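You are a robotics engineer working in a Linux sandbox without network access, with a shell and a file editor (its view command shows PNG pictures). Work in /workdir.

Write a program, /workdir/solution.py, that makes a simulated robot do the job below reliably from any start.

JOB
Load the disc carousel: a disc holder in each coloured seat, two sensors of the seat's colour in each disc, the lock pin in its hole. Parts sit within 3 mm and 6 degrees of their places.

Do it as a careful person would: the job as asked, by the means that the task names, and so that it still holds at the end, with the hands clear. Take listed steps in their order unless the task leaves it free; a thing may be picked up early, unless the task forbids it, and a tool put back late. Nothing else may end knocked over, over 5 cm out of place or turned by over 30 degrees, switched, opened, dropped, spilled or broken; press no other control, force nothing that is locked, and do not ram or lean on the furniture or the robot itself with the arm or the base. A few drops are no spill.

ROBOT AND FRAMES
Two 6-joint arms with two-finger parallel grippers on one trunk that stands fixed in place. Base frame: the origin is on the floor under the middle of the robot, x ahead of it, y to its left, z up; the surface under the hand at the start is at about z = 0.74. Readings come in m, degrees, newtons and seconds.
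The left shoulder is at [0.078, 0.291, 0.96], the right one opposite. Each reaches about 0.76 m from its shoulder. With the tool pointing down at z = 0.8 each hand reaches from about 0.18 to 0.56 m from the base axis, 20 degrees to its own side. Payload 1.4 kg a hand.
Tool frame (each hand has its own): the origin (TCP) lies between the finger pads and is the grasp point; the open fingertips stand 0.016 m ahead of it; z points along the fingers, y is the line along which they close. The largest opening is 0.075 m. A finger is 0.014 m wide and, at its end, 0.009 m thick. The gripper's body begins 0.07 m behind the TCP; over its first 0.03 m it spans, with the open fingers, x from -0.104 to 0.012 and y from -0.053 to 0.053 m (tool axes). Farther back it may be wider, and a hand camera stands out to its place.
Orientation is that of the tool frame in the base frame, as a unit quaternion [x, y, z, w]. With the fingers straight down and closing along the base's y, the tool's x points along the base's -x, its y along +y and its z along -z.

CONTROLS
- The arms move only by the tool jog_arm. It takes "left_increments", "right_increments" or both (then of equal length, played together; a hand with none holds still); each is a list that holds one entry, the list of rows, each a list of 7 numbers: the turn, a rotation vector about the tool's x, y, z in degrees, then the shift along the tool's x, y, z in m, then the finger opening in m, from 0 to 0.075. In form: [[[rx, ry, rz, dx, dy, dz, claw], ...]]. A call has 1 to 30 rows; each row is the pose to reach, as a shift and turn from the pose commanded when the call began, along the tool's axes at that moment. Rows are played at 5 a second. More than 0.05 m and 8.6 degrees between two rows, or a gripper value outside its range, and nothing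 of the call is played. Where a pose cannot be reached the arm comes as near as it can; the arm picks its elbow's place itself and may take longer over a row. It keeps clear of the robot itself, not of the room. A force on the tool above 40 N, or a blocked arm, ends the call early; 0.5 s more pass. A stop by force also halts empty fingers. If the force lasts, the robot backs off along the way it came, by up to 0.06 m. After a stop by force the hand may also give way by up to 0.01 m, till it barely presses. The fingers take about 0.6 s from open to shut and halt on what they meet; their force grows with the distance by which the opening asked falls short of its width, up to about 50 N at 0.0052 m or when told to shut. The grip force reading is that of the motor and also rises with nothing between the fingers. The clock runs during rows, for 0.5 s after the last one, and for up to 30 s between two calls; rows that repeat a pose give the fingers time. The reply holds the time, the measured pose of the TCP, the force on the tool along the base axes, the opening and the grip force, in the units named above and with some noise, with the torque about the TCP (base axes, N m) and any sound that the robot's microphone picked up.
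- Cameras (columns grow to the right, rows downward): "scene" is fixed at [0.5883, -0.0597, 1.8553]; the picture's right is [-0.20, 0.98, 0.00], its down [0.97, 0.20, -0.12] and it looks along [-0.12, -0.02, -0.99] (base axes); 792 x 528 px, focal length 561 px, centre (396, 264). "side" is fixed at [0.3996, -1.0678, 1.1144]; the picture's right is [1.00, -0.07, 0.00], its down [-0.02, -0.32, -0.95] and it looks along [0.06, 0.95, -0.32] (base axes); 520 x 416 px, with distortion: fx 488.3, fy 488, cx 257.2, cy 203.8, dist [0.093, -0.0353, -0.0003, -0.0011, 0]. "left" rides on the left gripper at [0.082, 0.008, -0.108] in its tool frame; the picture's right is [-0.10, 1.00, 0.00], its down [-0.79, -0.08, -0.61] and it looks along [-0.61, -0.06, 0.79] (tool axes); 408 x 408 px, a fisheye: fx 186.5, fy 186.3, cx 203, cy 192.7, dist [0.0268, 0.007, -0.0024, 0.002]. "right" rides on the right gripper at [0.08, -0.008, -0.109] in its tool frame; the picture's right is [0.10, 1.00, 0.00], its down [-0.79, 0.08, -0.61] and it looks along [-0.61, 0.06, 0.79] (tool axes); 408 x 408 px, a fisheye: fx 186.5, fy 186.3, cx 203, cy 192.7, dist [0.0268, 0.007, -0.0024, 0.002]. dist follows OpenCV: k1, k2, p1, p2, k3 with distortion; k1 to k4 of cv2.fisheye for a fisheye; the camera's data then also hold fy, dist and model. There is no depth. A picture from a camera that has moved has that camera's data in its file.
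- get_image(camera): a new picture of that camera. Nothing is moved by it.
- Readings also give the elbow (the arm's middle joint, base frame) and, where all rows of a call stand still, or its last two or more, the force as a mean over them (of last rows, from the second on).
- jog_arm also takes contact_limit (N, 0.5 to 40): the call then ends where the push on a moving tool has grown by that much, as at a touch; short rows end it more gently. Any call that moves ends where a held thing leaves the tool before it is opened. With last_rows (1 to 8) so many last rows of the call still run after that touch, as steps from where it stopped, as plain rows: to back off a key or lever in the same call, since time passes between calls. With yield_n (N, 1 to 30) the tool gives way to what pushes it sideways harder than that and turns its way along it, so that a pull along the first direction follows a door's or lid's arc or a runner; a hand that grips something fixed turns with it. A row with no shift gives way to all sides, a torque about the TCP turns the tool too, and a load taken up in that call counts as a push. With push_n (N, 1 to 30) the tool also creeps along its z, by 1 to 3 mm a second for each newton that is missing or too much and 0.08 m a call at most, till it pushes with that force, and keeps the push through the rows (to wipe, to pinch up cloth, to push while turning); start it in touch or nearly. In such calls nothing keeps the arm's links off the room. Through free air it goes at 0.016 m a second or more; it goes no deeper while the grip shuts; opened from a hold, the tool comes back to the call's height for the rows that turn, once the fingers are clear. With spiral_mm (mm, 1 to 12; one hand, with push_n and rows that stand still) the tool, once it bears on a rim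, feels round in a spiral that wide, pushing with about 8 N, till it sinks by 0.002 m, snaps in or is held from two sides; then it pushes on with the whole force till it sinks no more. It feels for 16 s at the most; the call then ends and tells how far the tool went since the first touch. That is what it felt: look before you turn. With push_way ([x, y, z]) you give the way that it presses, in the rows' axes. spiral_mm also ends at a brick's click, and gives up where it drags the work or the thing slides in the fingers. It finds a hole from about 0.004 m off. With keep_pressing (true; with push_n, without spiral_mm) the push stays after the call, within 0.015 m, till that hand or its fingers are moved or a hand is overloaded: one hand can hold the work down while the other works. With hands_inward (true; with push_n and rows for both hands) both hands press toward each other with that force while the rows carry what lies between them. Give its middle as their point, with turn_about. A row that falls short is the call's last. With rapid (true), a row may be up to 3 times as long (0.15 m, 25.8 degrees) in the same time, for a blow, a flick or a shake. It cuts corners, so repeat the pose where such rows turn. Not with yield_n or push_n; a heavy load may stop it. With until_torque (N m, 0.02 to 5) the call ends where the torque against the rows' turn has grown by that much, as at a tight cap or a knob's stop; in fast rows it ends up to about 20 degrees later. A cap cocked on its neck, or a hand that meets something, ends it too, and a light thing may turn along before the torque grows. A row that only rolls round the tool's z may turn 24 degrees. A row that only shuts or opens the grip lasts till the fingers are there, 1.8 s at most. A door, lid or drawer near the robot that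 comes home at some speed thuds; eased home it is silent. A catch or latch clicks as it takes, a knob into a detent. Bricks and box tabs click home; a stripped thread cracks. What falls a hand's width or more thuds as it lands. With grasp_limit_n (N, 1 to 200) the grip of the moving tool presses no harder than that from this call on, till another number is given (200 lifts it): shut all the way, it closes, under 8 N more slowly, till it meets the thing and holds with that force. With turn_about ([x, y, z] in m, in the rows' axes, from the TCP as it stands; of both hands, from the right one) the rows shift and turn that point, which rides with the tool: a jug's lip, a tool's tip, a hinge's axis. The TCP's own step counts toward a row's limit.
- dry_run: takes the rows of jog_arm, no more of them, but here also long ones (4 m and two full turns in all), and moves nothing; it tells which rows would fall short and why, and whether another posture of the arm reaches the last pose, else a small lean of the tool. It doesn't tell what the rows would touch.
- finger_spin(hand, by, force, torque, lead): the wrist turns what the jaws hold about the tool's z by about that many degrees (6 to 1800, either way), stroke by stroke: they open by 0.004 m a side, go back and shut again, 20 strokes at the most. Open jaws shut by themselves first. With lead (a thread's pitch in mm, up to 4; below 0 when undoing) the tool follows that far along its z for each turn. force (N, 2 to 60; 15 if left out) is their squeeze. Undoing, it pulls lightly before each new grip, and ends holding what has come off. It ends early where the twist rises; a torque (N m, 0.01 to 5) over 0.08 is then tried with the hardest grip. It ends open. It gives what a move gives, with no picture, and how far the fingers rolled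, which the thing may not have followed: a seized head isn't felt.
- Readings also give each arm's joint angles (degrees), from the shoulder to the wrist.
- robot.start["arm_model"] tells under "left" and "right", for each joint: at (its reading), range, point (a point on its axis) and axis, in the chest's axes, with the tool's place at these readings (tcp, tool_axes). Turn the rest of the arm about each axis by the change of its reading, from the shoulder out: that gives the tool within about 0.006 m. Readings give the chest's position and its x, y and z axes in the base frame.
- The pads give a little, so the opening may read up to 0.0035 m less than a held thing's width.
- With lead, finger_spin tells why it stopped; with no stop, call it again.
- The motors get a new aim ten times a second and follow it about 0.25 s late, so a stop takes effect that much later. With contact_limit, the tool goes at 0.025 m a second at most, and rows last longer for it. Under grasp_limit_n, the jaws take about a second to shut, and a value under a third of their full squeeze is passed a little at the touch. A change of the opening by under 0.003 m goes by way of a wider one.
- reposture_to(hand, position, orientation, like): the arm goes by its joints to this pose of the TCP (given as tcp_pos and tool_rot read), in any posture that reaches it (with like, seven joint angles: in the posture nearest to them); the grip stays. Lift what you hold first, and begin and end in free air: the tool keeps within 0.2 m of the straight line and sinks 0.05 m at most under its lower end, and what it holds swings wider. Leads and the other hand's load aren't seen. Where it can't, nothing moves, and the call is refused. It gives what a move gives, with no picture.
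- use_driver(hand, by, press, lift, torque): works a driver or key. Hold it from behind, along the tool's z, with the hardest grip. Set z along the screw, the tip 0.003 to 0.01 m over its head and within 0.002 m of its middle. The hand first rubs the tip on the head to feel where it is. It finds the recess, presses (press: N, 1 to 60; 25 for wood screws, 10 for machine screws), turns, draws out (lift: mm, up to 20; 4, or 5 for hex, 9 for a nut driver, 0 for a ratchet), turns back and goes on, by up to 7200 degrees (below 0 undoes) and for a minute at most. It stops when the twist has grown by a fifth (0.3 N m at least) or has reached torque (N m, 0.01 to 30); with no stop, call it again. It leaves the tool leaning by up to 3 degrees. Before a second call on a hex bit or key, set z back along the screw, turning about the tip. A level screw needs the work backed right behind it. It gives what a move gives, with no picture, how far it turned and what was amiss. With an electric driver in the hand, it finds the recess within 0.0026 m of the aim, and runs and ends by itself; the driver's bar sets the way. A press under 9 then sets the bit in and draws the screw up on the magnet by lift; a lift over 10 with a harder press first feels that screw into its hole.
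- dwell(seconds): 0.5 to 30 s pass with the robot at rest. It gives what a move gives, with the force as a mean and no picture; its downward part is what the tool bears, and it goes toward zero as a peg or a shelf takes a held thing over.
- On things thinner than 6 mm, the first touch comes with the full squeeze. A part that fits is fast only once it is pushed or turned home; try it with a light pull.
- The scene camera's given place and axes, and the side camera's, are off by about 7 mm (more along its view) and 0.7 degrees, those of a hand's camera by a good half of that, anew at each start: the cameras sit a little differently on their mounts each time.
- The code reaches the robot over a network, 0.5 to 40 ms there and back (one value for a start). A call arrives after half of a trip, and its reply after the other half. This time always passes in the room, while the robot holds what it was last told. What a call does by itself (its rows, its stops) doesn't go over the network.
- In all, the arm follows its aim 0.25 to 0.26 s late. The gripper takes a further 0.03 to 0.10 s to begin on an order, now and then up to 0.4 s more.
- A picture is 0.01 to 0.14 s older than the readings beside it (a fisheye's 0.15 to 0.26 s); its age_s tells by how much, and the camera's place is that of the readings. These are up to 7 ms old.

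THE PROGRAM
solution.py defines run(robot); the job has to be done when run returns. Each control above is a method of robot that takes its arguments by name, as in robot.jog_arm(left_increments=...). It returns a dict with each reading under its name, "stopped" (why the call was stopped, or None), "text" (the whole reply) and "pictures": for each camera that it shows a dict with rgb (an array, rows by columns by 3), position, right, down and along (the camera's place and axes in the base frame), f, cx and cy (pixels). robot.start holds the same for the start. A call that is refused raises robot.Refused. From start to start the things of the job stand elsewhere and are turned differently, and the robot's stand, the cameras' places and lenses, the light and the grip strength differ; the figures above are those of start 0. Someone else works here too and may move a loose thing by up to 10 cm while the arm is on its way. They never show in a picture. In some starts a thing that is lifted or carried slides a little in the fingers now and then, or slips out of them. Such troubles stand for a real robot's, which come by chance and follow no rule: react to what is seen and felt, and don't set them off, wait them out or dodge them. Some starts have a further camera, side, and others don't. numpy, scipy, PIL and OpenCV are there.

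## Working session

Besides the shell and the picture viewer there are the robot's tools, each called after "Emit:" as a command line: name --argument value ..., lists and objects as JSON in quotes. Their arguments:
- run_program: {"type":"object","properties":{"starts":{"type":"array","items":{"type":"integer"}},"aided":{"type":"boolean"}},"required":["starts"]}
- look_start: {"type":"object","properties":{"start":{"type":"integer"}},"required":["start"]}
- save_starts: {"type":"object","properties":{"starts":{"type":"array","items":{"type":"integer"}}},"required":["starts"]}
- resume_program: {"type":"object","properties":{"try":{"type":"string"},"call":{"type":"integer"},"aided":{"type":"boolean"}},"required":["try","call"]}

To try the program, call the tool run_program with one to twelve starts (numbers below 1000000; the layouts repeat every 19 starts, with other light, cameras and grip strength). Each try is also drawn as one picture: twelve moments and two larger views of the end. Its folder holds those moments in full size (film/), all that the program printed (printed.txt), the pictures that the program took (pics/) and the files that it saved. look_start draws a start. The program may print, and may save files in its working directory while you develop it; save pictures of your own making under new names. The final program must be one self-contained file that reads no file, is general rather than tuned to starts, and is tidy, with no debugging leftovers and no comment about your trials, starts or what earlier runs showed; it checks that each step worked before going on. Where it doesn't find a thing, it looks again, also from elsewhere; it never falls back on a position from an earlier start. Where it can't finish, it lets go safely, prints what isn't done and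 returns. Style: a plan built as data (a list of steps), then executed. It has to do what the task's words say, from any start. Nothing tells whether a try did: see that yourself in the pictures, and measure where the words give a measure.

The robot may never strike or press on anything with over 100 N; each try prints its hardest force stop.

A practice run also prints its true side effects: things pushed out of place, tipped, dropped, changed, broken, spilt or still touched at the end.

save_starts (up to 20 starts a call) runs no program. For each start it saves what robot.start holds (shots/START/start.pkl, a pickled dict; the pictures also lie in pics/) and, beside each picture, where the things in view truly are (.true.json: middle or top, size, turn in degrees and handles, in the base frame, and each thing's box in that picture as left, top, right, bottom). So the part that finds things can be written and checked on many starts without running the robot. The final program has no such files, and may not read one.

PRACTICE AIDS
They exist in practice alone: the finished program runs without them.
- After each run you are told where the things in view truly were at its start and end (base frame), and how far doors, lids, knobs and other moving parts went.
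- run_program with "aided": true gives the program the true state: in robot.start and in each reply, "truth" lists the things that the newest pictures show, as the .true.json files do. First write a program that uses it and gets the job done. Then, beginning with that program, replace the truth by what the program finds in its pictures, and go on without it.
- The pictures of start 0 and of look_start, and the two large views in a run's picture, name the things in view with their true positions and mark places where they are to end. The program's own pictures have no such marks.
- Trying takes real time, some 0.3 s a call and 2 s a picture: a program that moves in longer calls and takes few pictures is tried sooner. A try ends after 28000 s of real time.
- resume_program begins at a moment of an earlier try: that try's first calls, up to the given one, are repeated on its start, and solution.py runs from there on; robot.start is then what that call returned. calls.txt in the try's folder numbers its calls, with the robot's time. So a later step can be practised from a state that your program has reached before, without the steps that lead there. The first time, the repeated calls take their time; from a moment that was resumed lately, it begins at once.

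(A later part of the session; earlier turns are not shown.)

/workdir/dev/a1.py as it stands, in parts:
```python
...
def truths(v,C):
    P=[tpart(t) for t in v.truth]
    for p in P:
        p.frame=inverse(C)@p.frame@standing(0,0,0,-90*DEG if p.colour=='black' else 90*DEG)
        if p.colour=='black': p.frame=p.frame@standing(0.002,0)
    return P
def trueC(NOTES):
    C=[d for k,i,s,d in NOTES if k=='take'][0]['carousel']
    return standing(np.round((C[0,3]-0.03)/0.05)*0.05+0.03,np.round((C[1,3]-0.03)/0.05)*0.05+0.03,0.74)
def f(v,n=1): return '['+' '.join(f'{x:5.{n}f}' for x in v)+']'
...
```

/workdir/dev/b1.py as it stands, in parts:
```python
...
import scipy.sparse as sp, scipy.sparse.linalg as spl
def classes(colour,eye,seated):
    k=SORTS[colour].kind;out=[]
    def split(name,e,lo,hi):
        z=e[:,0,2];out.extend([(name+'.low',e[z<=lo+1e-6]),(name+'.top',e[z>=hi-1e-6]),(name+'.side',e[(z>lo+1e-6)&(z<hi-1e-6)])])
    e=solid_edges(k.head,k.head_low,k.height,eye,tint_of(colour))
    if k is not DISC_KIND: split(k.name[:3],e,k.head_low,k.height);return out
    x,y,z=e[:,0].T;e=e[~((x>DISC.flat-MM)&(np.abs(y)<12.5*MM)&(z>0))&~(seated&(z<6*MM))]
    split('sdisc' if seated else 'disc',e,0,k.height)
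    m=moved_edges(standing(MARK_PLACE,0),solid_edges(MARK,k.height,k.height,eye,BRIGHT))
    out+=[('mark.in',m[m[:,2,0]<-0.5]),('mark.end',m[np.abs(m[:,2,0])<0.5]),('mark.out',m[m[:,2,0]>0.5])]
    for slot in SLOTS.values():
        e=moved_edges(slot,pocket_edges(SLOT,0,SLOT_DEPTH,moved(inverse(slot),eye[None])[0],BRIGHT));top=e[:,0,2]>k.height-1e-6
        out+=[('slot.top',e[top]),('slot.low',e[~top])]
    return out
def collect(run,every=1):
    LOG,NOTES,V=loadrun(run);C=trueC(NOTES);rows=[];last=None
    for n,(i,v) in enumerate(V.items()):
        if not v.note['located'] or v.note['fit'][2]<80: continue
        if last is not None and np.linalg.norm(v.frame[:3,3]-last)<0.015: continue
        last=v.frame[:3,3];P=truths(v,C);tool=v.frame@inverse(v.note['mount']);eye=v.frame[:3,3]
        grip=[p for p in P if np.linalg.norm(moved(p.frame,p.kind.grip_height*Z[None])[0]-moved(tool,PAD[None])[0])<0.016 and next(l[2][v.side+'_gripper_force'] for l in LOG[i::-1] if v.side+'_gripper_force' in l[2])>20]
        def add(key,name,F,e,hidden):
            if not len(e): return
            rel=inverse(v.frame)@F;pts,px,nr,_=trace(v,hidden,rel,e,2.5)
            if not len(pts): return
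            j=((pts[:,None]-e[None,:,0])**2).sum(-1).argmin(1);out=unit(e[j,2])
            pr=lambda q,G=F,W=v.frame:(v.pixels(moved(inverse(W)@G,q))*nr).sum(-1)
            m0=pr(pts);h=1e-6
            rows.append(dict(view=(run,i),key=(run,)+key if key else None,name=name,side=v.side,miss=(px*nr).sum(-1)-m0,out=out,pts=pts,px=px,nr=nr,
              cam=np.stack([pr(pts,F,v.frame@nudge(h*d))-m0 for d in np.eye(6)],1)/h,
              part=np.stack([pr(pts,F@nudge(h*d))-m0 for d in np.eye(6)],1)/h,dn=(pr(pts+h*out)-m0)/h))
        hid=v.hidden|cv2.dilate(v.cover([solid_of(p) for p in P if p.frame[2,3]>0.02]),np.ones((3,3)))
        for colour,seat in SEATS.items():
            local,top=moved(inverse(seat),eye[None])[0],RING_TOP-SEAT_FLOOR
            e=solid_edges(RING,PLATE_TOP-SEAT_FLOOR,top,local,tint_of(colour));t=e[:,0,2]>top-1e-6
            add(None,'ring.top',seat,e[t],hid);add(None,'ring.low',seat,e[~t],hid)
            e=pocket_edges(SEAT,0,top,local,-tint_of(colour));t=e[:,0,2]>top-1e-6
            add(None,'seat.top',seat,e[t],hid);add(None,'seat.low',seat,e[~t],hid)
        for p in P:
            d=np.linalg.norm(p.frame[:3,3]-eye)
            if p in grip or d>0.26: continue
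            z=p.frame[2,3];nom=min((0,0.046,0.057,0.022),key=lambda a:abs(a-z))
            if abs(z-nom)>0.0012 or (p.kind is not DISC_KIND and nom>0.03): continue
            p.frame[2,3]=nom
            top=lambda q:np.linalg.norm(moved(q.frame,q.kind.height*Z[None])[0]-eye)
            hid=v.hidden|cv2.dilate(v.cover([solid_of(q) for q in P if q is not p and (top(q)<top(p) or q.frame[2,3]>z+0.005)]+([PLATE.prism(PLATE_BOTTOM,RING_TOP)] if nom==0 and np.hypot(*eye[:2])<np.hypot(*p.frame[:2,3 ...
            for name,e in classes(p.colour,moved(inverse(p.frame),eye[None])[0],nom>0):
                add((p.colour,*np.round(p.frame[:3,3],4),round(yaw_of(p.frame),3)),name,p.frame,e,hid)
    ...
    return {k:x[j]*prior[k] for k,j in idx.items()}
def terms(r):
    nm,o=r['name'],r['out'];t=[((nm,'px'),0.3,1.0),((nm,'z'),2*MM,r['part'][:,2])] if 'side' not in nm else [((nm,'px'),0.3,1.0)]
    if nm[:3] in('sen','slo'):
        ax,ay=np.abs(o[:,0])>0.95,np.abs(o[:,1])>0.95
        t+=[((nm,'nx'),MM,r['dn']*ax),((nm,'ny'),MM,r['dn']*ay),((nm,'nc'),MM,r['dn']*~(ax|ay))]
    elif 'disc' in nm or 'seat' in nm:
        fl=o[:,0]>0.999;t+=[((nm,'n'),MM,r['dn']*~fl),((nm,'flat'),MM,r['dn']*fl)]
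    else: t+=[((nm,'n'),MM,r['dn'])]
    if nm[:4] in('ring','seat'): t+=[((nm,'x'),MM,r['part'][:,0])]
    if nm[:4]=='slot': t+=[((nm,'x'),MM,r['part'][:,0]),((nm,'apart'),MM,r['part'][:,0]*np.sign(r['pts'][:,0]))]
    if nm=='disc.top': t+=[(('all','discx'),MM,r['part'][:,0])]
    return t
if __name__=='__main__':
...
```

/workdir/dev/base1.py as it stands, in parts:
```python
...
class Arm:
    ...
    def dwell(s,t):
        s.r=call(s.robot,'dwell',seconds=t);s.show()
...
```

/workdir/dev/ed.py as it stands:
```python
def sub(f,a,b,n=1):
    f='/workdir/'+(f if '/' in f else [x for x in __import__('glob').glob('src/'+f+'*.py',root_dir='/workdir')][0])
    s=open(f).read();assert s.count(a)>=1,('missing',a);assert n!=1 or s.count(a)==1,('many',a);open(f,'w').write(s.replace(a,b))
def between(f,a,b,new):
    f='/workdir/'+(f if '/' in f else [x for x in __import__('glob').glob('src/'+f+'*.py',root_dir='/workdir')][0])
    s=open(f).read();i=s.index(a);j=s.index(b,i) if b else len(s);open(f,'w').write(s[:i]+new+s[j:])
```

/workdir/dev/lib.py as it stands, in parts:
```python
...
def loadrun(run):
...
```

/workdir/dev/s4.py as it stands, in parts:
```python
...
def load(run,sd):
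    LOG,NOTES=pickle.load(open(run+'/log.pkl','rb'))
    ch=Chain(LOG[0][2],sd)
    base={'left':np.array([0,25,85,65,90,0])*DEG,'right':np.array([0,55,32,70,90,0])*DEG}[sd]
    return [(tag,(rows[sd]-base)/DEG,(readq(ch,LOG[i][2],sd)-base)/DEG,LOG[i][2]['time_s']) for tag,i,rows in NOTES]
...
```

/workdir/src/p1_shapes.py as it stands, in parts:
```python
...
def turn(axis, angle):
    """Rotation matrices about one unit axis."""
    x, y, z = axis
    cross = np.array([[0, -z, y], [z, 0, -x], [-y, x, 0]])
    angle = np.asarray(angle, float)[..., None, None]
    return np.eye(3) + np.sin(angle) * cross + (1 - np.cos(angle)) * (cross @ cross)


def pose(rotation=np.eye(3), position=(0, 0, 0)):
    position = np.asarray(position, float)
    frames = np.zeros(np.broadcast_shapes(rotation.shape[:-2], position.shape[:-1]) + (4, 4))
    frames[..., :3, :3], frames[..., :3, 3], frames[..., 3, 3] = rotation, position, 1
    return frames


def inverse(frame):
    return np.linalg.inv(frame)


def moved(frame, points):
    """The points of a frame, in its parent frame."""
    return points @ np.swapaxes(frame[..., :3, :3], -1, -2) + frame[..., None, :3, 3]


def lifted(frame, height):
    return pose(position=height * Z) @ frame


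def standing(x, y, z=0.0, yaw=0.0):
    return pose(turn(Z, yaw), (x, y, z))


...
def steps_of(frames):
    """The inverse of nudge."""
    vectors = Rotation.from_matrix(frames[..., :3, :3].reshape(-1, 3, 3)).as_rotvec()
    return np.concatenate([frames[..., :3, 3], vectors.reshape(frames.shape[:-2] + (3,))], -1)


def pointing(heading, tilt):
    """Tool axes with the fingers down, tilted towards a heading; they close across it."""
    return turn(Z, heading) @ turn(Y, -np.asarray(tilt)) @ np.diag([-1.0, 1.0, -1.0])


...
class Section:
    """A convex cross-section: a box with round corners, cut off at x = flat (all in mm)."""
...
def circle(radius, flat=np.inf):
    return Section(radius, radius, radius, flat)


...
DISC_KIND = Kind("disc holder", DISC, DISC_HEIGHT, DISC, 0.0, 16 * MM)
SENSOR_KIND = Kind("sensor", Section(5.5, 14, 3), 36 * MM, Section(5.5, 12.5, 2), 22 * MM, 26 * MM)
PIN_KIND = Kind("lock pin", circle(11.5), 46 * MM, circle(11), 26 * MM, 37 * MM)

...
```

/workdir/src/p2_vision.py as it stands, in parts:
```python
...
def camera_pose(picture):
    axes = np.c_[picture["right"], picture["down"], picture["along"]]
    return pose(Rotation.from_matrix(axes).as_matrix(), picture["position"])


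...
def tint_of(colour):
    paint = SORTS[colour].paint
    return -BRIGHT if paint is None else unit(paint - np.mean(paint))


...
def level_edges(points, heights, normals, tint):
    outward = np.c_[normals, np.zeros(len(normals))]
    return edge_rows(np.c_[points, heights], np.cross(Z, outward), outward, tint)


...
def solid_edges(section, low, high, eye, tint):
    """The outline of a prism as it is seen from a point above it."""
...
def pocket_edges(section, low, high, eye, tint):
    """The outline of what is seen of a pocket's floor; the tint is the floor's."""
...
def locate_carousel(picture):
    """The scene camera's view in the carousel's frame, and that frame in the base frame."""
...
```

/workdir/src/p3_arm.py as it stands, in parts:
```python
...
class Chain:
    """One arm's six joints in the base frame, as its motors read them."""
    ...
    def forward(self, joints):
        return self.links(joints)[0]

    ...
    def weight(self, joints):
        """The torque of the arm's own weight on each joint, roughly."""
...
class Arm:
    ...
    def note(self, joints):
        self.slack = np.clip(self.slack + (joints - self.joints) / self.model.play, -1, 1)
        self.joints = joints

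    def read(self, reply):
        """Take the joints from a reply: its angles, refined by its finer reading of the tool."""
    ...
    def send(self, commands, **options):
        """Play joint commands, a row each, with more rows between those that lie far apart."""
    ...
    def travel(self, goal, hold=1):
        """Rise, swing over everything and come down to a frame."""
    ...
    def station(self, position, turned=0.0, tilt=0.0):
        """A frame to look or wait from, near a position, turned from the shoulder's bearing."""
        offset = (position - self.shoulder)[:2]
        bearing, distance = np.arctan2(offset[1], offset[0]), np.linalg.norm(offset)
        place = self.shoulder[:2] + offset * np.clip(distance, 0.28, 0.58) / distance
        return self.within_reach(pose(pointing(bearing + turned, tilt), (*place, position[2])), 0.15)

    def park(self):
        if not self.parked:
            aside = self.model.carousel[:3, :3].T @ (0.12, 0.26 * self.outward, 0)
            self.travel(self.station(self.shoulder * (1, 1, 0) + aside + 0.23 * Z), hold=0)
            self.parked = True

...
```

View /workdir/tmp/a.png

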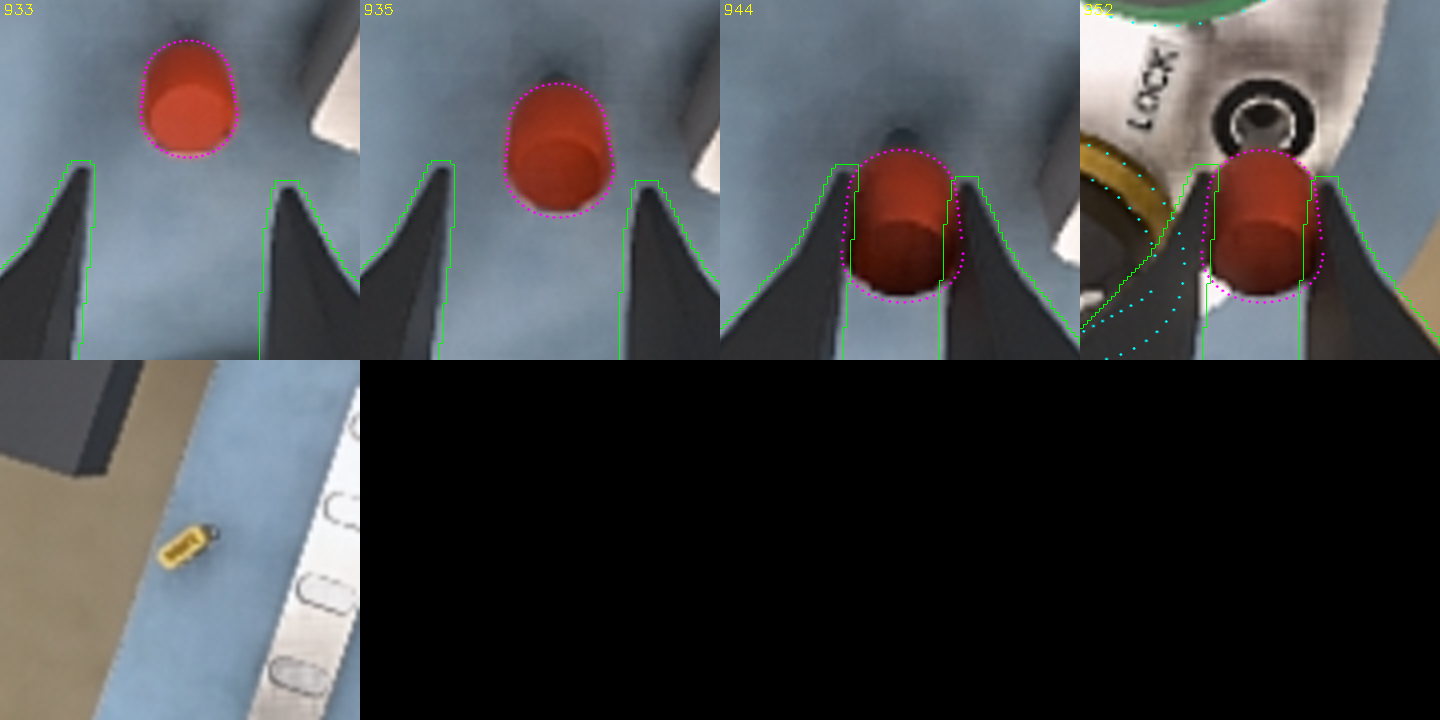

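```bash
cd /workdir; export OMP_NUM_THREADS=1 OPENBLAS_NUM_THREADS=1; python3 - <<'E'
import sys;sys.path.insert(0,'dev')
from ed import *
between('dev/b1.py',"            local,top=moved(inverse(seat)","        for p in P:\n            d=","""            local=moved(inverse(seat),eye[None])[0]
            e=solid_edges(RING,0.005,0.006,local,tint_of(colour));t=e[:,0,2]>0.0055
            add(None,'ring.top',seat,e[t],hid);add(None,'ring.low',seat,e[~t],hid)
            e=pocket_edges(SEAT,0.004,0.00401,local,-tint_of(colour));t=e[:,0,2]>0.004005
            add(None,'seat.top',seat,e[t],hid);add(None,'seat.low',seat,e[~t],hid)
        for nm,R,sg in (('hole.out',11,-1),('hole.in',7.2,1)):
            c=circle(R);add(None,nm,standing(-0.116,0,0.046),level_edges(c.points,np.zeros(144),c.normals,sg*BRIGHT)[::6],hid)
""")
sub('dev/b1.py',"        last=v.frame[:3,3];P=","        v.frame=lifted(v.frame,DZ);last=v.frame[:3,3];P=")
sub('dev/b1.py',"def classes","DZ=0.002\ndef classes")
between('dev/b1.py',"def terms(r):","    if nm[:3]","""def terms(r):
    nm,o=r['name'],r['out'];t=[((nm,'px'),PX,1.0)]
    if 'side' not in nm: t+=[((nm,'z'),(0.01 if nm.endswith('disc.top') else 2)*MM,r['part'][:,2])]
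""")
sub('dev/b1.py',"def terms","PX=0.003\ndef terms")
sub('dev/b1.py',"in('ring','seat')","in('ring','seat','hole')")
sub('dev/b1.py',"    if nm=='disc.top': t+=[(('all','discx'),MM,r['part'][:,0])]\n","""    d=(r['px']-(203,193))/186;t+=[(('all','f'+r['side']),0.01,(d*r['nr']).sum(1)*186),(('all','u'),0.3,r['nr'][:,0]),(('all','v'),0.3,r['nr'][:,1])]
""")
sub('p1','Section(5.5, 12.5, 2), 22 * MM','Section(5.2, 12.5, 3.5), 21 * MM')
sub('p1','46 * MM, circle(11), 26 * MM','44 * MM, circle(11), 24.5 * MM')
E
python3 dev/b1.py 012_3 012_4 012_5 012_6; python3 - <<'E'
import sys;sys.path.insert(0,'dev')
from a1 import *
for run in '3456':
    LOG,NOTES,V=loadrun('012_'+run);C=trueC(NOTES)
    print(run,[f(p.frame[:3,3]*1000,0) for i in list(V)[-7:] for p in truths(V[i],C) if p.colour=='orange'])
print([t for t in V[list(V)[-1]].truth if 'pin' in t['name'] or 'green' in t['name']][::2])
E
```

```text
287
disc.low   n   536 mad 0.10 px=0.00 z=1.46 n=-0.02 flat=0.65
disc.side  n   410 mad 0.13 px=0.00 n=-0.01 flat=0.51
disc.top   n   837 mad 0.11 px=-0.00 z=0.00 n=0.00 flat=0.26
hole.in    n  5018 mad 0.15 px=0.00 z=0.23 n=0.80 x=-0.03
hole.out   n  5067 mad 0.13 px=-0.00 z=0.36 n=1.12 x=-0.06
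loc.low    n   267 mad 0.09 px=-0.00 z=-0.64 n=-0.06
loc.side   n   166 mad 0.07 px=-0.00 n=0.24
loc.top    n   323 mad 0.11 px=0.00 z=-0.45 n=-0.04
mark.end   n 11236 mad 0.12 px=0.00 z=0.31 n=0.13
mark.in    n  4999 mad 0.12 px=0.00 z=0.18 n=-0.69
mark.out   n  5654 mad 0.13 px=0.00 z=0.42 n=0.67
ring.low   n 19632 mad 0.15 px=0.00 z=-0.06 n=0.12 x=0.11
ring.top   n 17504 mad 0.11 px=0.00 z=0.45 n=-0.01 x=0.07
sdisc.side n  5491 mad 0.98 px=-0.00 n=0.36 flat=0.39
sdisc.top  n  9342 mad 0.16 px=-0.00 z=-0.00 n=0.06 flat=0.34
seat.low   n  6900 mad 0.18 px=-0.00 z=-0.43 n=-0.63 flat=-0.40 x=0.03
seat.top   n  5758 mad 0.18 px=-0.00 z=1.51 n=-0.29 flat=-0.10 x=-0.10
sen.low    n  2805 mad 0.20 px=-0.00 z=-0.49 nx=-0.40 ny=-0.36 nc=-0.46
sen.side   n  1270 mad 0.19 px=-0.00 nx=0.01 ny=0.07 nc=0.03
sen.top    n  3357 mad 0.10 px=0.00 z=0.39 nx=0.23 ny=0.21 nc=0.10
slot.low   n 11633 mad 0.11 px=0.00 z=0.29 nx=-0.25 ny=-0.23 nc=-0.19 x=-0.07 apart=0.01
slot.top   n  9087 mad 0.13 px=0.00 z=-0.82 nx=-0.26 ny=-0.25 nc=-0.31 x=-0.06 apart=-0.00
{('all', 'fleft'): np.float64(0.0019), ('all', 'u'): np.float64(0.1095), ('all', 'v'): np.float64(0.3826), ('all', 'fright'): np.float64(0.0033)}
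3 ['[   44  -470     0]', '[   44  -470     0]', '[   45  -470     1]', '[ -115     1    72]', '[ -115     0    56]', '[ -116     0    22]', '[ -116     0    22]']
4 ['[ -117     3    53]', '[ -116     1    31]', '[ -117     2    52]', '[ -113     4    46]', '[ -118     3    54]', '[ -116     1    31]', '[ -116     0    22]']
5 ['[ -120     0    52]', '[ -116     2    50]', '[ -121    -1    51]', '[ -117     4    50]', '[ -121     0    52]', '[ -116     3    50]', '[ -163    64     0]']
6 ['[  157  -131     0]', '[  157  -131     0]', '[  157  -131     0]', '[ -117    -1    67]', '[ -116    -2    52]', '[ -116     0    22]', '[ -116     0    22]']
[{'name': 'green-top sensor', 'centre': [0.295, -0.132, 0.815], 'size': [0.028, 0.011, 0.036], 'yaw': -58.0, 'tilt': 0, 'foot_top_z': [0.797, 0.833]}, {'name': 'lock pin', 'centre': [0.264, -0.07, 0.785], 'size': [0.023, 0.023, 0.046], 'yaw': 137.0, 'tilt': 0, 'foot_top_z': [0.762, 0.808]}]
```

```bash
cd /workdir; export OMP_NUM_THREADS=1 OPENBLAS_NUM_THREADS=1; cat > dev/c1.py <<'E'
from lib import *
# cache the sends of runs
def sends(run):
    LOG,NOTES,V=loadrun(run);ch={s:Chain(LOG[0][2],s) for s in('left','right')};out=[]
    for k,i,s,d in NOTES:
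        if k=='send':
            d=dict(d,side=s,i=i-1,run=run,F=LOG[i-1][2][s+'_contact_force'],rows=len(LOG[i-1][1].get(s+'_increments',[[]])[0]),w=ch[s].weight(d['q']),chain=ch[s],ql=None);out.append(d)
        if k=='look' and out and out[-1]['side']==s and out[-1]['i']==i-2: out[-1]['ql']=d['q']
    return out
if __name__=='__main__':
    S=sum([sends(r) for r in sys.argv[1:]],[]);pickle.dump(S,open('tmp/sends.pkl','wb'));print(len(S))
E
python3 dev/c1.py 012_3 012_4 012_5 012_6; python3 - <<'E'
import sys;sys.path.insert(0,'dev')
from lib import *
S=pickle.load(open('tmp/sends.pkl','rb'))
D=np.array([d['ql']-d['q'] for d in S if d['ql'] is not None and (d['cmds'][-1]==d['cmds'][-min(2,len(d['cmds']))]).all()])/DEG
print('creep till look',np.percentile(np.abs(D),[50,90,99],axis=0).round(3))
# response of free moves: by joint, excess command beyond start position, same/opposite direction
for j in range(6):
    X_=[]
    for a,d in zip(S,S[1:]):
        if a['side']!=d['side'] or d['tool'][2,3]<0.02 or len(d['cmds'])>8: continue
        if d['width']<60*MM and d['opening']==0 and d['cmds'][-1][1]-d['q'][1]>1.3*DEG: continue
        dc=d['cmds'][-1][j]-d['c0'][j]
        if abs(dc)<1e-4: continue
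        sg=np.sign(dc);X_.append([sg*(d['cmds'][-1][j]-d['q0'][j])/DEG,sg*(d['q'][j]-d['q0'][j])/DEG,sg*(d['c0'][j]-d['q0'][j])/DEG,abs(d['w'][j]),sg])
    X_=np.array(X_);print('joint',j+1,len(X_))
    F=Arm.FRICTION[j]/DEG;edges=[0,.5*F,.8*F,F,F+.1,F+.2,F+.35,F+.6,F+1,F+2,F+5]
    for rev,m in (('same',X_[:,2]>0),('rev ',X_[:,2]<=0)):
        print('  ',rev,' | '.join(f"{np.median(x[:,0]):.2f}:{np.mean(x[:,1]):.2f}±{np.std(x[:,0]-x[:,1]):.2f}({len(x)})" for lo,hi in zip(edges,edges[1:]) if len(x:=X_[m&(X_[:,0]>lo)&(X_[:,0]<=hi)])>5))
E
```

```text
2803
creep till look [[0.039 0.066 0.112 0.085 0.038 0.038]
 [0.111 0.23  0.362 0.25  0.11  0.107]
 [0.209 0.448 0.75  0.49  0.176 0.2  ]]
joint 1 1746
   same 0.18:0.00±0.06(7) | 0.23:0.03±0.07(14) | 0.32:0.07±0.08(273) | 0.38:0.10±0.09(293) | 0.51:0.21±0.12(137) | 0.68:0.37±0.14(64) | 0.94:0.62±0.18(26)
   rev  0.04:0.06±0.08(10) | 0.17:0.08±0.10(6) | 0.24:0.19±0.04(11) | 0.30:0.21±0.06(20) | 0.42:0.28±0.08(47) | 0.55:0.33±0.09(167) | 0.69:0.41±0.10(368) | 0.90:0.63±0.13(39)
joint 2 1314
   same 0.95:0.18±0.21(11) | 1.09:0.29±0.24(42) | 1.29:0.31±0.25(128) | 1.55:0.64±0.27(70) | 2.22:1.53±0.31(78) | 3.89:3.18±0.30(81)
   rev  0.21:-0.43±0.52(7) | 1.09:0.24±0.21(80) | 1.26:0.42±0.28(176) | 1.59:0.60±0.27(167) | 2.17:1.18±0.30(134) | 3.69:3.00±0.37(92)
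joint 3 1327
   same 0.54:0.33±0.34(11) | 0.72:0.24±0.31(108) | 0.95:0.38±0.31(61) | 1.68:1.11±0.47(110) | 3.32:2.83±0.45(130)
   rev  0.53:0.29±0.37(20) | 0.72:0.24±0.37(72) | 1.02:0.32±0.30(98) | 1.56:0.91±0.47(159) | 3.10:2.60±0.53(99)
joint 4 1361
   same 0.66:0.35±0.26(23) | 0.86:0.37±0.28(112) | 1.09:0.57±0.27(61) | 2.04:1.11±0.48(50) | 3.35:2.79±0.70(170)
   rev  0.65:0.39±0.20(63) | 0.83:0.55±0.28(126) | 1.12:0.82±0.28(78) | 1.98:1.54±0.35(153) | 2.82:2.34±0.55(177)
joint 5 622
   same 0.66:0.20±0.16(19) | 0.74:0.30±0.14(21) | 1.01:0.56±0.25(28) | 1.24:0.80±0.18(51) | 1.83:1.50±0.23(9) | 4.20:3.92±0.08(9)
   rev  0.67:0.35±0.13(11) | 0.77:0.40±0.16(165) | 0.97:0.58±0.17(159) | 1.18:0.87±0.22(48) | 1.67:1.30±0.16(7)
joint 6 1576
   same 0.52:0.22±0.15(25) | 0.60:0.19±0.14(60) | 0.72:0.31±0.18(132) | 0.89:0.44±0.19(120) | 1.21:0.75±0.21(98) | 1.72:1.15±0.46(97) | 2.72:2.43±0.54(14)
   rev  0.16:0.03±0.12(6) | 0.30:0.03±0.13(8) | 0.41:0.08±0.12(13) | 0.48:0.29±0.16(8) | 0.60:0.29±0.16(57) | 0.72:0.41±0.15(240) | 0.89:0.54±0.16(245) | 1.19:0.81±0.18(203) | 1.67:1.35±0.15(96) | 2.94:2.80±0.12(20)
```

```bash
cd /workdir; export OMP_NUM_THREADS=1 OPENBLAS_NUM_THREADS=1; python3 - <<'E'
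import sys;sys.path.insert(0,'dev')
from lib import *
S=pickle.load(open('tmp/sends.pkl','rb'))
G={}
for d in S:
    if d['ql'] is None: continue
    A,B=d['chain'].forward(d['q']),d['chain'].forward(d['ql'])
    k='grip' if np.abs(d['cmds'][-1]-d['c0']).max()<1e-6 else 'long' if d['rows']>8 else 'up' if d['chain'].forward(d['cmds'][-1])[2,3]>d['chain'].forward(d['c0'])[2,3] else 'down'
    G.setdefault(k,[]).append(np.r_[(B[:3,3]-A[:3,3])*1000,(d['ql']-d['q'])/DEG])
for k,v in G.items(): v=np.array(v);print(k,len(v),'mean',v.mean(0).round(2),'\n    sd',v.std(0).round(2))
LOG,NOTES,V=loadrun('012_3')
for i in (197,198): 
    r=LOG[i][2];print(i,{k:r[k] for k in r if k.startswith('right_t')},{k:(np.array(v).round(5).tolist()) for k,v in r['pictures'].get('right',{}).items() if k in('position','right','along','age_s')})
E
grep -h "settle" runs/012_start*/log.txt | awk '{print $3,$4}' | sort | uniq -c
```

```text
long 171 mean [ 0.05  0.11  0.02  0.    0.02 -0.05  0.04  0.    0.  ] 
    sd [0.62 0.41 0.83 0.06 0.15 0.23 0.15 0.06 0.07]
down 388 mean [ 0.09  0.1   0.05  0.    0.04 -0.08  0.06  0.    0.  ] 
    sd [0.5  0.35 0.35 0.07 0.12 0.21 0.15 0.07 0.07]
grip 66 mean [ 0.03  0.11  0.09  0.02  0.01 -0.06  0.04  0.    0.02] 
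    sd [0.42 0.38 0.21 0.08 0.16 0.3  0.19 0.07 0.08]
up 273 mean [ 0.2   0.11  0.14 -0.01  0.05 -0.11  0.08  0.   -0.  ] 
    sd [0.52 0.32 0.28 0.07 0.13 0.21 0.13 0.07 0.06]
197 {'right_tcp_pos': [0.3163, -0.1167, 0.8451], 'right_tool_rot': [0.875, -0.485, 0.006, -0.002], 'right_torque': [-0.06, 0.03, -0.01]} {}
198 {} {'position': [0.3645, -0.1797, 0.956], 'right': [-0.7932, -0.609, -0.0071], 'along': [-0.3632, 0.4824, -0.7971], 'age_s': 0.225}
     88 False 8
     41 True 0
     59 True 1
     64 True 2
     42 True 3
     32 True 4
     23 True 5
     24 True 6
     19 True 7
```

```bash
cd /workdir; export OMP_NUM_THREADS=1 OPENBLAS_NUM_THREADS=1; python3 - <<'E'
import sys;sys.path.insert(0,'dev')
from lib import *
LOG,NOTES,V=loadrun('012_3')
R=[l[2] for l in LOG[300:700] if 'left_tcp_pos' in l[2]]
for k in ('left_tcp_pos','left_tool_rot','left_joint angles','left_elbow'):
    a=np.array([r[k] for r in R]);print(k,np.diff(a,axis=0).std(0)/2**.5,a[-1]-a[0])
# consistency of reply pose vs joint angles, and camera pose vs reply
ch=Chain(LOG[0][2],'right');E=[];M=[]
for i in V:
    if V[i].side!='right': continue
    r=LOG[i-1][2]
    if 'right_tcp_pos' not in r: continue
    T=pose(Rotation.from_quat(r['right_tool_rot']).as_matrix(),r['right_tcp_pos']);q=np.radians(r['right_joint angles'])[Chain.JOINTS]
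    E.append(np.r_[steps_of(inverse(T)@ch.forward(q))/([MM]*3+[DEG]*3)]);M.append(steps_of(inverse(V[i].note['mount'])@inverse(T)@camera_pose(V[i].lens))/([MM]*3+[DEG]*3))
print(np.mean(E,0),np.std(E,0));print(np.std(M,0))
S=[d for d in pickle.load(open('tmp/sends.pkl','rb')) if d['ql'] is not None and np.abs(d['cmds'][-1]-d['c0']).max()<1e-6]
for d in S[:14]: print((d['q']/DEG).round(),((d['ql']-d['q'])/DEG).round(2),((d['chain'].forward(d['ql'])-d['chain'].forward(d['q']))[:3,3]*1000).round(1))
E
```

```text
left_tcp_pos [0. 0. 0.] [-0.0007  0.0005  0.0007]
left_tool_rot [0.0001 0.0001 0.0001 0.    ] [0.001 0.001 0.002 0.001]
left_joint angles [0.     0.0058 0.     0.0071 0.0041 0.0041 0.0058] [ 0.  -0.2  0.   0.1 -0.1  0.1 -0.2]
left_elbow [0.0001 0.0002 0.0001] [ 0.0007  0.0025 -0.0038]
[-0.0402 -0.0429  0.0069  0.0057 -0.001   0.005 ] [0.2683 0.2443 0.2258 0.0573 0.0638 0.0681]
[0.5648 1.0426 1.5206 0.0918 0.0751 0.102 ]
[   2.   38.  105.   39.   70. -104.] [-0.01 -0.01 -0.03 -0.09 -0.07  0.02] [ 0.6 -0.1  0.2]
[24. 43. 95. 38. 90. 46.] [-0.01 -0.03  0.07 -0.04 -0.09  0.03] [-0.3 -0.1  0. ]
[24. 60. 63. 54. 90. 84.] [-0.01 -0.05  0.07 -0.01 -0.09  0.04] [-0.2 -0.1  0.2]
[ -1.  29. 122.  26.  91. -11.] [-0.   -0.03  0.08 -0.08 -0.02 -0.02] [-0.1 -0.  -0.1]
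[ 21.  23. 146.  11.  66.  82.] [-0.02 -0.04  0.02  0.07 -0.09 -0.03] [-0.3 -0.   0.3]
[ 65.  60.  62.  56.  90. -83.] [-0.06  0.39 -0.74  0.49  0.03 -0.07] [ 0.9  0.5 -0. ]
[ 7. 54. 74. 54. 90. 14.] [-0.   -0.05  0.16 -0.15  0.01  0.01] [-0.2 -0.1 -0.3]
[ -6.  30. 132.  40.  77.  32.] [ 0.19 -0.21  0.19 -0.1  -0.07  0.2 ] [-0.4  0.9  0.3]
[ -6.  65.  51.  63.  90. -33.] [-0.04  0.2  -0.38  0.19  0.01  0.02] [ 0.4 -0.4 -0.1]
[  8.  30. 119.  37.  84.  44.] [ 0.11 -0.13  0.14 -0.09  0.05  0.09] [-0.3  0.4  0.1]
[ 20.  11. 148.  22.  89.  94.] [ 0.28 -0.17  0.05  0.06  0.1   0.32] [-0.3  0.7  0.4]
[-10.  43.  92.  41.  95.  53.] [ 0.06 -0.12  0.18 -0.19 -0.    0.09] [0.1 0.5 0.1]
[-13.  53.  75.  52.  90. -65.] [-0.01  0.1  -0.17  0.14  0.08 -0.05] [ 0.1 -0.3  0. ]
[ 14.  19. 145.  29. 101. -40.] [-0.11  0.08 -0.08  0.05  0.07 -0.09] [ 0.2 -0.5  0. ]
```

```bash
cd /workdir; export OMP_NUM_THREADS=1 OPENBLAS_NUM_THREADS=1; python3 - <<'E'
import sys;sys.path.insert(0,'dev')
from lib import *
S=pickle.load(open('tmp/sends.pkl','rb'))
rows=[]
for a,d in zip(S,S[1:]):
    if a['side']!=d['side'] or a['ql'] is not None or len(d['cmds'])!=2 or d['i']!=a['i']+1: continue
    dc=(d['cmds'][-1]-d['c0']);dq=d['q']-d['q0'];still=np.abs(dc)<1e-5
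    ch=d['chain'];tip=lambda q:moved(ch.forward(q),np.array([[0,0,0.036]]))[0]
    e=tip(d['q'])-tip(np.where(still,d['q0'],d['q']));b=turn(Z,-d['q'][0])@e*1000
    rows.append(np.r_[dc/DEG,dq/DEG,b,d['q'][2]/DEG,(d['c0']-d['q0'])/DEG])
R=np.array(rows);print(len(R))
for j in range(6):
    for nm,m in(('bent',R[:,15]>58),('straight',R[:,15]<=58)):
        x=R[m&(np.abs(R[:,j])<1e-3)];print('still joint',j+1,nm,len(x),'moved rms',x[:,6+j].std().round(3),'p90',np.percentile(np.abs(x[:,6+j]),90).round(3),'along lag',(x[:,6+j]*np.sign(x[:,16+j])).mean().round(3),end=' | ')
    print()
m=(np.abs(R[:,1])>0.3)&(np.abs(R[:,2])<1e-3)&(np.abs(R[:,3])<1e-3)
for nm,k in(('bent',R[:,15]>58),('straight',R[:,15]<=58)): print('shoulder only',nm,(m&k).sum(),R[m&k,12:15].std(0))
for j in range(6):
  for nm,k in(('bent',R[:,15]>58),('straight',R[:,15]<=58)):
    x=R[k&(np.abs(R[:,j])>1e-3)];sg=np.sign(x[:,j]);ex=sg*(x[:,16+j]+x[:,j]);mv=sg*x[:,6+j];rev=sg*x[:,16+j]<0
    out=[]
    for r in(False,True):
        q=np.percentile(ex[rev==r],[0,33,66,100]) if (rev==r).sum()>12 else []
        out+=['rev' if r else 'same']+[f"{ex[s].mean():.2f}:{mv[s].mean():.2f}±{(ex-mv)[s].std():.2f}" for lo,hi in zip(q,q[1:]) for s in[(rev==r)&(ex>=lo)&(ex<=hi)]]
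    print('j',j+1,nm,len(x),*out)
E
```

```text
1237
still joint 1 bent 346 moved rms 0.054 p90 0.09 along lag 0.018 | still joint 1 straight 91 moved rms 0.031 p90 0.046 along lag 0.015 | 
still joint 2 bent 685 moved rms 0.123 p90 0.208 along lag 0.059 | still joint 2 straight 192 moved rms 0.103 p90 0.184 along lag 0.029 | 
still joint 3 bent 763 moved rms 0.096 p90 0.132 along lag 0.023 | still joint 3 straight 129 moved rms 0.201 p90 0.293 along lag 0.002 | 
still joint 4 bent 718 moved rms 0.174 p90 0.301 along lag 0.078 | still joint 4 straight 164 moved rms 0.243 p90 0.4 along lag 0.086 | 
still joint 5 bent 997 moved rms 0.076 p90 0.12 along lag 0.027 | still joint 5 straight 209 moved rms 0.062 p90 0.104 along lag 0.022 | 
still joint 6 bent 451 moved rms 0.105 p90 0.183 along lag 0.044 | still joint 6 straight 95 moved rms 0.113 p90 0.178 along lag 0.042 | 
shoulder only bent 149 [0.9113 0.466  0.5448]
shoulder only straight 8 [0.8741 0.3379 1.0775]
j 1 bent 659 same 0.31:0.06±0.08 0.36:0.05±0.07 0.47:0.13±0.12 rev -0.38:-0.06±0.08 0.36:0.24±0.21 0.69:0.36±0.08
j 1 straight 141 same 0.30:0.06±0.06 0.34:0.05±0.06 0.40:0.07±0.07 rev -0.18:0.02±0.20 0.56:0.34±0.05 0.70:0.37±0.06
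j 2 bent 320 same 1.11:0.17±0.18 1.26:0.19±0.15 1.35:0.23±0.21 rev 0.19:0.11±0.96 1.19:0.40±0.27 1.41:0.57±0.32
j 2 straight 40 same rev -1.22:-0.09±0.21 0.59:0.08±0.81 1.42:0.22±0.25
j 3 bent 242 same 0.65:0.07±0.11 0.74:0.23±0.26 0.91:0.15±0.16 rev -0.60:-0.08±0.24 -0.52:-0.11±0.17 -0.27:-0.00±0.37
j 3 straight 103 same 0.62:0.37±0.31 0.77:0.09±0.29 1.00:0.24±0.46 rev -0.91:0.01±0.28 -0.55:-0.11±0.17 -0.15:0.03±0.48
j 4 bent 287 same 0.74:0.34±0.24 0.88:0.32±0.26 1.06:0.53±0.24 rev 0.03:0.13±0.46 0.75:0.42±0.24 0.99:0.67±0.29
j 4 straight 68 same 0.71:0.14±0.35 0.87:0.18±0.30 1.07:0.46±0.27 rev -0.77:-0.17±0.35 -0.16:-0.01±0.51 0.87:0.47±0.17
j 5 bent 8 same rev
j 5 straight 23 same rev
j 6 bent 554 same 0.66:0.23±0.19 0.80:0.27±0.14 1.19:0.51±0.38 rev 0.32:0.27±0.58 0.82:0.46±0.15 1.16:0.78±0.17
j 6 straight 137 same 0.65:0.14±0.16 0.77:0.16±0.18 1.02:0.25±0.19 rev 0.56:0.37±0.31 0.83:0.51±0.10 1.21:0.79±0.18
```

```bash
cd /workdir; cat > dev/e9.py <<'E'


import pickle
def run(robot):
    view,C=locate_carousel(robot.start["pictures"]["scene"]);rng=np.random.default_rng(int(C[0,3]*1e5));out=[]
    arms=[Arm(robot,s,C) for s in('left','right')]
    for arm in arms: arm.park()
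    for arm,dist in ((arms[1],0.36),(arms[0],0.47),(arms[1],0.53)):
        arm.travel(pose(pointing(0.5*arm.outward,0),arm.shoulder*(1,1,0)+(dist*np.cos(0.1),-dist*np.sin(0.1)*arm.outward,0.13)) if dist<0.5 else arm.station(arm.shoulder*(1,1,0)+(0.40,-0.35,0.13)))
        home=arm.joints;arm.send([arm.joints])
        for n in range(110):
            q0,c0=arm.joints,arm.command
            use=rng.random(6)<0.55;sg=np.where(np.abs(q0-home)>0.8*DEG,np.sign(home-q0),rng.choice([-1,1],6))
            hold=int(rng.choice([1,2]));amp=use*sg*(Arm.FRICTION*rng.uniform(0.8,1.6,6)+rng.uniform(0,0.7,6)*DEG*np.array([.6,1,1,1,1,1]))*(1.25 if hold==1 else 1)
            end=q0+use*sg*np.maximum(np.abs(amp)-1.5*Arm.FRICTION,0)
            arm.send([q0+amp]*hold+[end]);q1=arm.joints
            if n%10==0: arm.read(robot.dwell(seconds=1.0))
            out.append(dict(side=arm.side,dist=dist,q0=q0,c0=c0,amp=amp,hold=hold,end=end,q1=q1,q2=arm.joints))
        arm.park()
    pickle.dump(out,open('e9.pkl','wb'))
E
cat src/p[1-4]*.py dev/e9.py > solution.py
```

```text
(no output)
```

Emit:
run_program --starts '[4,16]'

```text
start 4: the program crashed; ended at 290 s after 251 calls; force stops 0; side effects: none; picture: runs/014_start4/film.png
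truly, at the start (base frame, m): disc holder middle [0.535, -0.109, 0.75], turned 72.0 degrees; green-top sensor middle [0.257, -0.601, 0.758], turned -77.0 degrees; green-top sensor middle [0.46, -0.454, 0.758], turned -81.0 degrees; disc holder middle [0.49, 0.143, 0.75], turned 91.0 degrees; blue-top sensor middle [0.253, -0.283, 0.758], turned -77.0 degrees; blue-top sensor middle [0.444, -0.51, 0.758], turned 53.0 degrees; disc holder middle [0.255, 0.26, 0.75], turned -27.0 degrees; purple-top sensor middle [0.442, -0.596, 0.758], turned 71.0 degrees; purple-top sensor middle [0.476, -0.301, 0.758], turned -152.0 degrees; disc holder middle [0.4, 0.093, 0.75], turned -66.0 degrees; red-top sensor middle [0.537, -0.373, 0.758], turned 53.0 degrees; red-top sensor middle [0.512, -0.477, 0.758], turned -64.0 degrees; disc holder middle [0.53, 0.039, 0.75], turned -127.0 degrees; yellow-top sensor middle [0.209, -0.457, 0.758], turned -125.0 degrees; yellow-top sensor middle [0.216, -0.158, 0.758], turned -79.0 degrees; lock pin middle [0.536, -0.27, 0.763], turned -166.0 degrees
truly, at the end (base frame, m): disc holder middle [0.535, -0.109, 0.75], turned 72.0 degrees; green-top sensor middle [0.257, -0.601, 0.758], turned -77.0 degrees; green-top sensor middle [0.46, -0.454, 0.758], turned -81.0 degrees; disc holder middle [0.49, 0.143, 0.75], turned 91.0 degrees; blue-top sensor middle [0.253, -0.283, 0.758], turned -77.0 degrees; blue-top sensor middle [0.444, -0.51, 0.758], turned 53.0 degrees; disc holder middle [0.255, 0.26, 0.75], turned -27.0 degrees; purple-top sensor middle [0.442, -0.596, 0.758], turned 71.0 degrees; purple-top sensor middle [0.476, -0.301, 0.758], turned -152.0 degrees; disc holder middle [0.4, 0.093, 0.75], turned -66.0 degrees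; red-top sensor middle [0.537, -0.373, 0.758], turned 53.0 degrees; red-top sensor middle [0.512, -0.477, 0.758], turned -64.0 degrees; disc holder middle [0.53, 0.039, 0.75], turned -127.0 degrees; yellow-top sensor middle [0.209, -0.457, 0.758], turned -125.0 degrees; yellow-top sensor middle [0.216, -0.158, 0.758], turned -79.0 degrees; lock pin middle [0.536, -0.27, 0.763], turned -166.0 degrees
Traceback (most recent call last):
  File "solution.py", line 1159, in run
    arm.travel(pose(pointing(0.5*arm.outward,0),arm.shoulder*(1,1,0)+(dist*np.cos(0.1),-dist*np.sin(0.1)*arm.outward,0.13)) if dist<0.5 else arm.station(arm.shoulder*(1,1,0)+(0.40,-0.35,0.13)))
    ~~~~~~~~~~^^^^^^^^^^^^^^^^^^^^^^^^^^^^^^^^^^^^^^^^^^^^^^^^^^^^^^^^^^^^^^^^^^^^^^^^^^^^^^^^^^^^^^^^^^^^^^^^^^^^^^^^^^^^^^^^^^^^^^^^^^^^^^^^^^^^^^^^^^^^^^^^^^^^^^^^^^^^^^^^^^^^^^^^^^^^^^^^^^^
  File "solution.py", line 892, in travel
    self.follow([*up[1:], up[-1], *over, down[-1], *down[::-1]], hold)
    ~~~~~~~~~~~^^^^^^^^^^^^^^^^^^^^^^^^^^^^^^^^^^^^^^^^^^^^^^^^^^^^^^^
  File "solution.py", line 853, in follow
    return self.send(commands + commands[-1:] * hold, **options)
           ~~~~~~~~~^^^^^^^^^^^^^^^^^^^^^^^^^^^^^^^^^^^^^^^^^^^^
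  File "solution.py", line 828, in send
    raise Trouble(f"the {self.side} arm was stopped: {reply['stopped'] or short[0]}")
<run_path>.Trouble: the right arm was stopped: row 11 (row 11: the arm can't take that pose from this posture; short by 0.011 m and 1.0 degrees)

start 16: the program ran to its end; ended at 428 s after 374 calls; force stops 0; side effects: none; picture: runs/014_start16/film.png
truly, at the start (base frame, m): disc holder middle [0.277, 0.177, 0.75], turned -124.0 degrees; green-top sensor middle [0.198, -0.27, 0.758], turned -135.0 degrees; green-top sensor middle [0.395, -0.432, 0.758], turned -178.0 degrees; disc holder middle [0.392, 0.162, 0.75], turned 51.0 degrees; blue-top sensor middle [0.588, -0.354, 0.758], turned -150.0 degrees; blue-top sensor middle [0.372, -0.269, 0.758], turned 150.0 degrees; disc holder middle [0.208, 0.011, 0.75], turned 42.0 degrees; purple-top sensor middle [0.441, -0.5, 0.758], turned -145.0 degrees; purple-top sensor middle [0.508, -0.555, 0.758], turned -104.0 degrees; disc holder middle [0.44, 0.056, 0.75], turned 1.0 degrees; red-top sensor middle [0.188, -0.511, 0.758], turned 97.0 degrees; red-top sensor middle [0.284, -0.341, 0.758], turned 37.0 degrees; disc holder middle [0.288, 0.312, 0.75], turned -3.0 degrees; yellow-top sensor middle [0.171, -0.384, 0.758], turned 64.0 degrees; yellow-top sensor middle [0.434, -0.292, 0.758], turned 13.0 degrees; lock pin middle [0.276, -0.604, 0.763], turned 55.0 degrees
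truly, at the end (base frame, m): disc holder middle [0.277, 0.177, 0.75], turned -124.0 degrees; green-top sensor middle [0.198, -0.27, 0.758], turned -135.0 degrees; green-top sensor middle [0.395, -0.432, 0.758], turned -178.0 degrees; disc holder middle [0.392, 0.162, 0.75], turned 51.0 degrees; blue-top sensor middle [0.588, -0.354, 0.758], turned -150.0 degrees; blue-top sensor middle [0.372, -0.269, 0.758], turned 150.0 degrees; disc holder middle [0.208, 0.011, 0.75], turned 42.0 degrees; purple-top sensor middle [0.441, -0.5, 0.758], turned -145.0 degrees; purple-top sensor middle [0.508, -0.555, 0.758], turned -104.0 degrees; disc holder middle [0.44, 0.056, 0.75], turned 1.0 degrees; red-top sensor middle [0.188, -0.511, 0.758], turned 97.0 degrees; red-top sensor middle [0.284, -0.341, 0.758], turned 37.0 degrees; disc holder middle [0.288, 0.312, 0.75], turned -3.0 degrees; yellow-top sensor middle [0.171, -0.384, 0.758], turned 64.0 degrees; yellow-top sensor middle [0.434, -0.292, 0.758], turned 13.0 degrees; lock pin middle [0.276, -0.604, 0.763], turned 55.0 degrees
```

```bash
cd /workdir; export OMP_NUM_THREADS=1 OPENBLAS_NUM_THREADS=1; tail -2 runs/014_start4/calls.txt; cat > dev/c2.py <<'E'
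from lib import *
D=sum([pickle.load(open(f'runs/{r}/e9.pkl','rb')) for r in sys.argv[1:]],[])
for key in sorted({(d['side'],d['dist']) for d in D}):
    S=[d for d in D if (d['side'],d['dist'])==key];g=lambda k:np.array([d[k] for d in S])
    amp,mv,hold=g('amp')/DEG,(g('q1')-g('q0'))/DEG,g('hold');print(key,(S[0]['q0']/DEG).round(),'creep',((g('q2')-g('q1'))[::10]/DEG).std(0).round(3),'still',np.array([mv[amp[:,j]==0,j].std() for j in range(6)]).round(3))
    for j in range(6):
        o=[]
        for h in(1,2):
            m=(amp[:,j]!=0)&(hold==h);a=np.abs(amp[m,j]);y=mv[m,j]*np.sign(amp[m,j]);p=np.polyfit(a,y,2);r=y-np.polyval(p,a);xs=np.percentile(a,[10,50,90])
            o.append(f"h{h} "+' '.join(f"{x:.2f}:{np.polyval(p,x):.2f}" for x in xs)+f" sd {r.std():.2f} dir {(r*np.sign(amp[m,j])).mean():+.2f}")
        print('  j',j+1,' | '.join(o))
E
python3 dev/c2.py 014_start16
```

```text
250 287.0 s jog_arm
251 289.8 s jog_arm
('left', 0.47) [ 2. 64. 32. 76. 90. 32.] creep [0.027 0.087 0.16  0.186 0.04  0.03 ] still [0.066 0.357 0.612 0.288 0.052 0.051]
  j 1 h1 0.41:0.04 0.67:0.22 0.77:0.29 sd 0.05 dir -0.01 | h2 0.36:0.00 0.53:0.12 0.67:0.27 sd 0.05 dir -0.00
  j 2 h1 1.29:0.20 1.76:0.48 2.14:0.75 sd 0.54 dir +0.23 | h2 0.96:0.04 1.32:0.32 1.66:0.66 sd 0.33 dir +0.04
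  j 3 h1 0.39:0.05 0.74:0.34 1.00:0.70 sd 0.43 dir +0.15 | h2 0.33:0.39 0.67:0.20 0.85:0.38 sd 0.61 dir -0.06
  j 4 h1 0.64:-0.08 1.07:0.42 1.33:0.56 sd 0.33 dir -0.07 | h2 0.47:0.05 0.76:0.10 1.10:0.25 sd 0.31 dir -0.01
  j 5 h1 0.65:0.13 1.13:0.36 1.56:0.70 sd 0.10 dir -0.00 | h2 0.64:0.11 0.88:0.24 1.21:0.60 sd 0.08 dir +0.02
  j 6 h1 0.75:0.17 1.06:0.44 1.38:0.72 sd 0.09 dir -0.03 | h2 0.52:0.12 0.80:0.31 1.19:0.63 sd 0.07 dir -0.01
('right', 0.36) [ 3. 31. 90. 58. 90. 31.] creep [0.039 0.02  0.03  0.041 0.017 0.044] still [0.071 0.039 0.053 0.08  0.046 0.042]
  j 1 h1 0.39:0.06 0.63:0.17 0.79:0.29 sd 0.07 dir +0.02 | h2 0.34:0.01 0.53:0.15 0.65:0.24 sd 0.07 dir +0.01
  j 2 h1 1.16:0.01 1.60:0.21 2.10:0.66 sd 0.10 dir +0.04 | h2 0.80:0.04 1.29:0.21 1.68:0.55 sd 0.14 dir +0.03
  j 3 h1 0.39:0.01 0.65:0.09 1.14:0.37 sd 0.20 dir +0.08 | h2 0.40:0.02 0.62:0.11 0.81:0.26 sd 0.16 dir +0.07
  j 4 h1 0.74:0.12 0.97:0.40 1.36:0.73 sd 0.15 dir -0.04 | h2 0.59:0.13 0.83:0.28 1.07:0.56 sd 0.12 dir -0.04
  j 5 h1 0.73:0.13 1.34:0.54 1.66:0.88 sd 0.08 dir -0.02 | h2 0.62:0.10 0.98:0.37 1.24:0.61 sd 0.09 dir -0.00
  j 6 h1 0.64:0.08 1.15:0.47 1.44:0.73 sd 0.07 dir +0.02 | h2 0.69:0.20 0.95:0.43 1.13:0.67 sd 0.10 dir +0.03
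('right', 0.53) [-40.  69.  24.  74.  90.   0.] creep [0.051 0.522 0.324 0.173 0.036 0.029] still [0.064 0.218 0.682 0.32  0.054 0.031]
  j 1 h1 0.41:0.06 0.67:0.21 0.86:0.36 sd 0.06 dir -0.03 | h2 0.32:0.03 0.55:0.12 0.67:0.21 sd 0.06 dir -0.03
  j 2 h1 1.07:0.11 1.67:0.44 2.03:0.34 sd 0.31 dir +0.04 | h2 0.92:0.20 1.28:0.29 1.75:0.84 sd 0.28 dir +0.07
  j 3 h1 0.46:-0.29 0.87:0.44 1.13:0.52 sd 0.74 dir +0.00 | h2 0.35:-0.37 0.62:-0.17 0.89:0.39 sd 0.53 dir +0.00
  j 4 h1 0.65:0.06 1.01:0.36 1.39:0.72 sd 0.47 dir -0.15 | h2 0.49:-0.01 0.77:0.15 1.05:0.30 sd 0.36 dir -0.01
  j 5 h1 0.77:0.08 1.06:0.32 1.41:0.61 sd 0.09 dir -0.00 | h2 0.67:0.08 1.02:0.40 1.16:0.60 sd 0.09 dir -0.04
  j 6 h1 0.81:0.18 1.09:0.40 1.36:0.67 sd 0.09 dir -0.02 | h2 0.56:0.13 0.81:0.33 1.09:0.59 sd 0.09 dir -0.02
```

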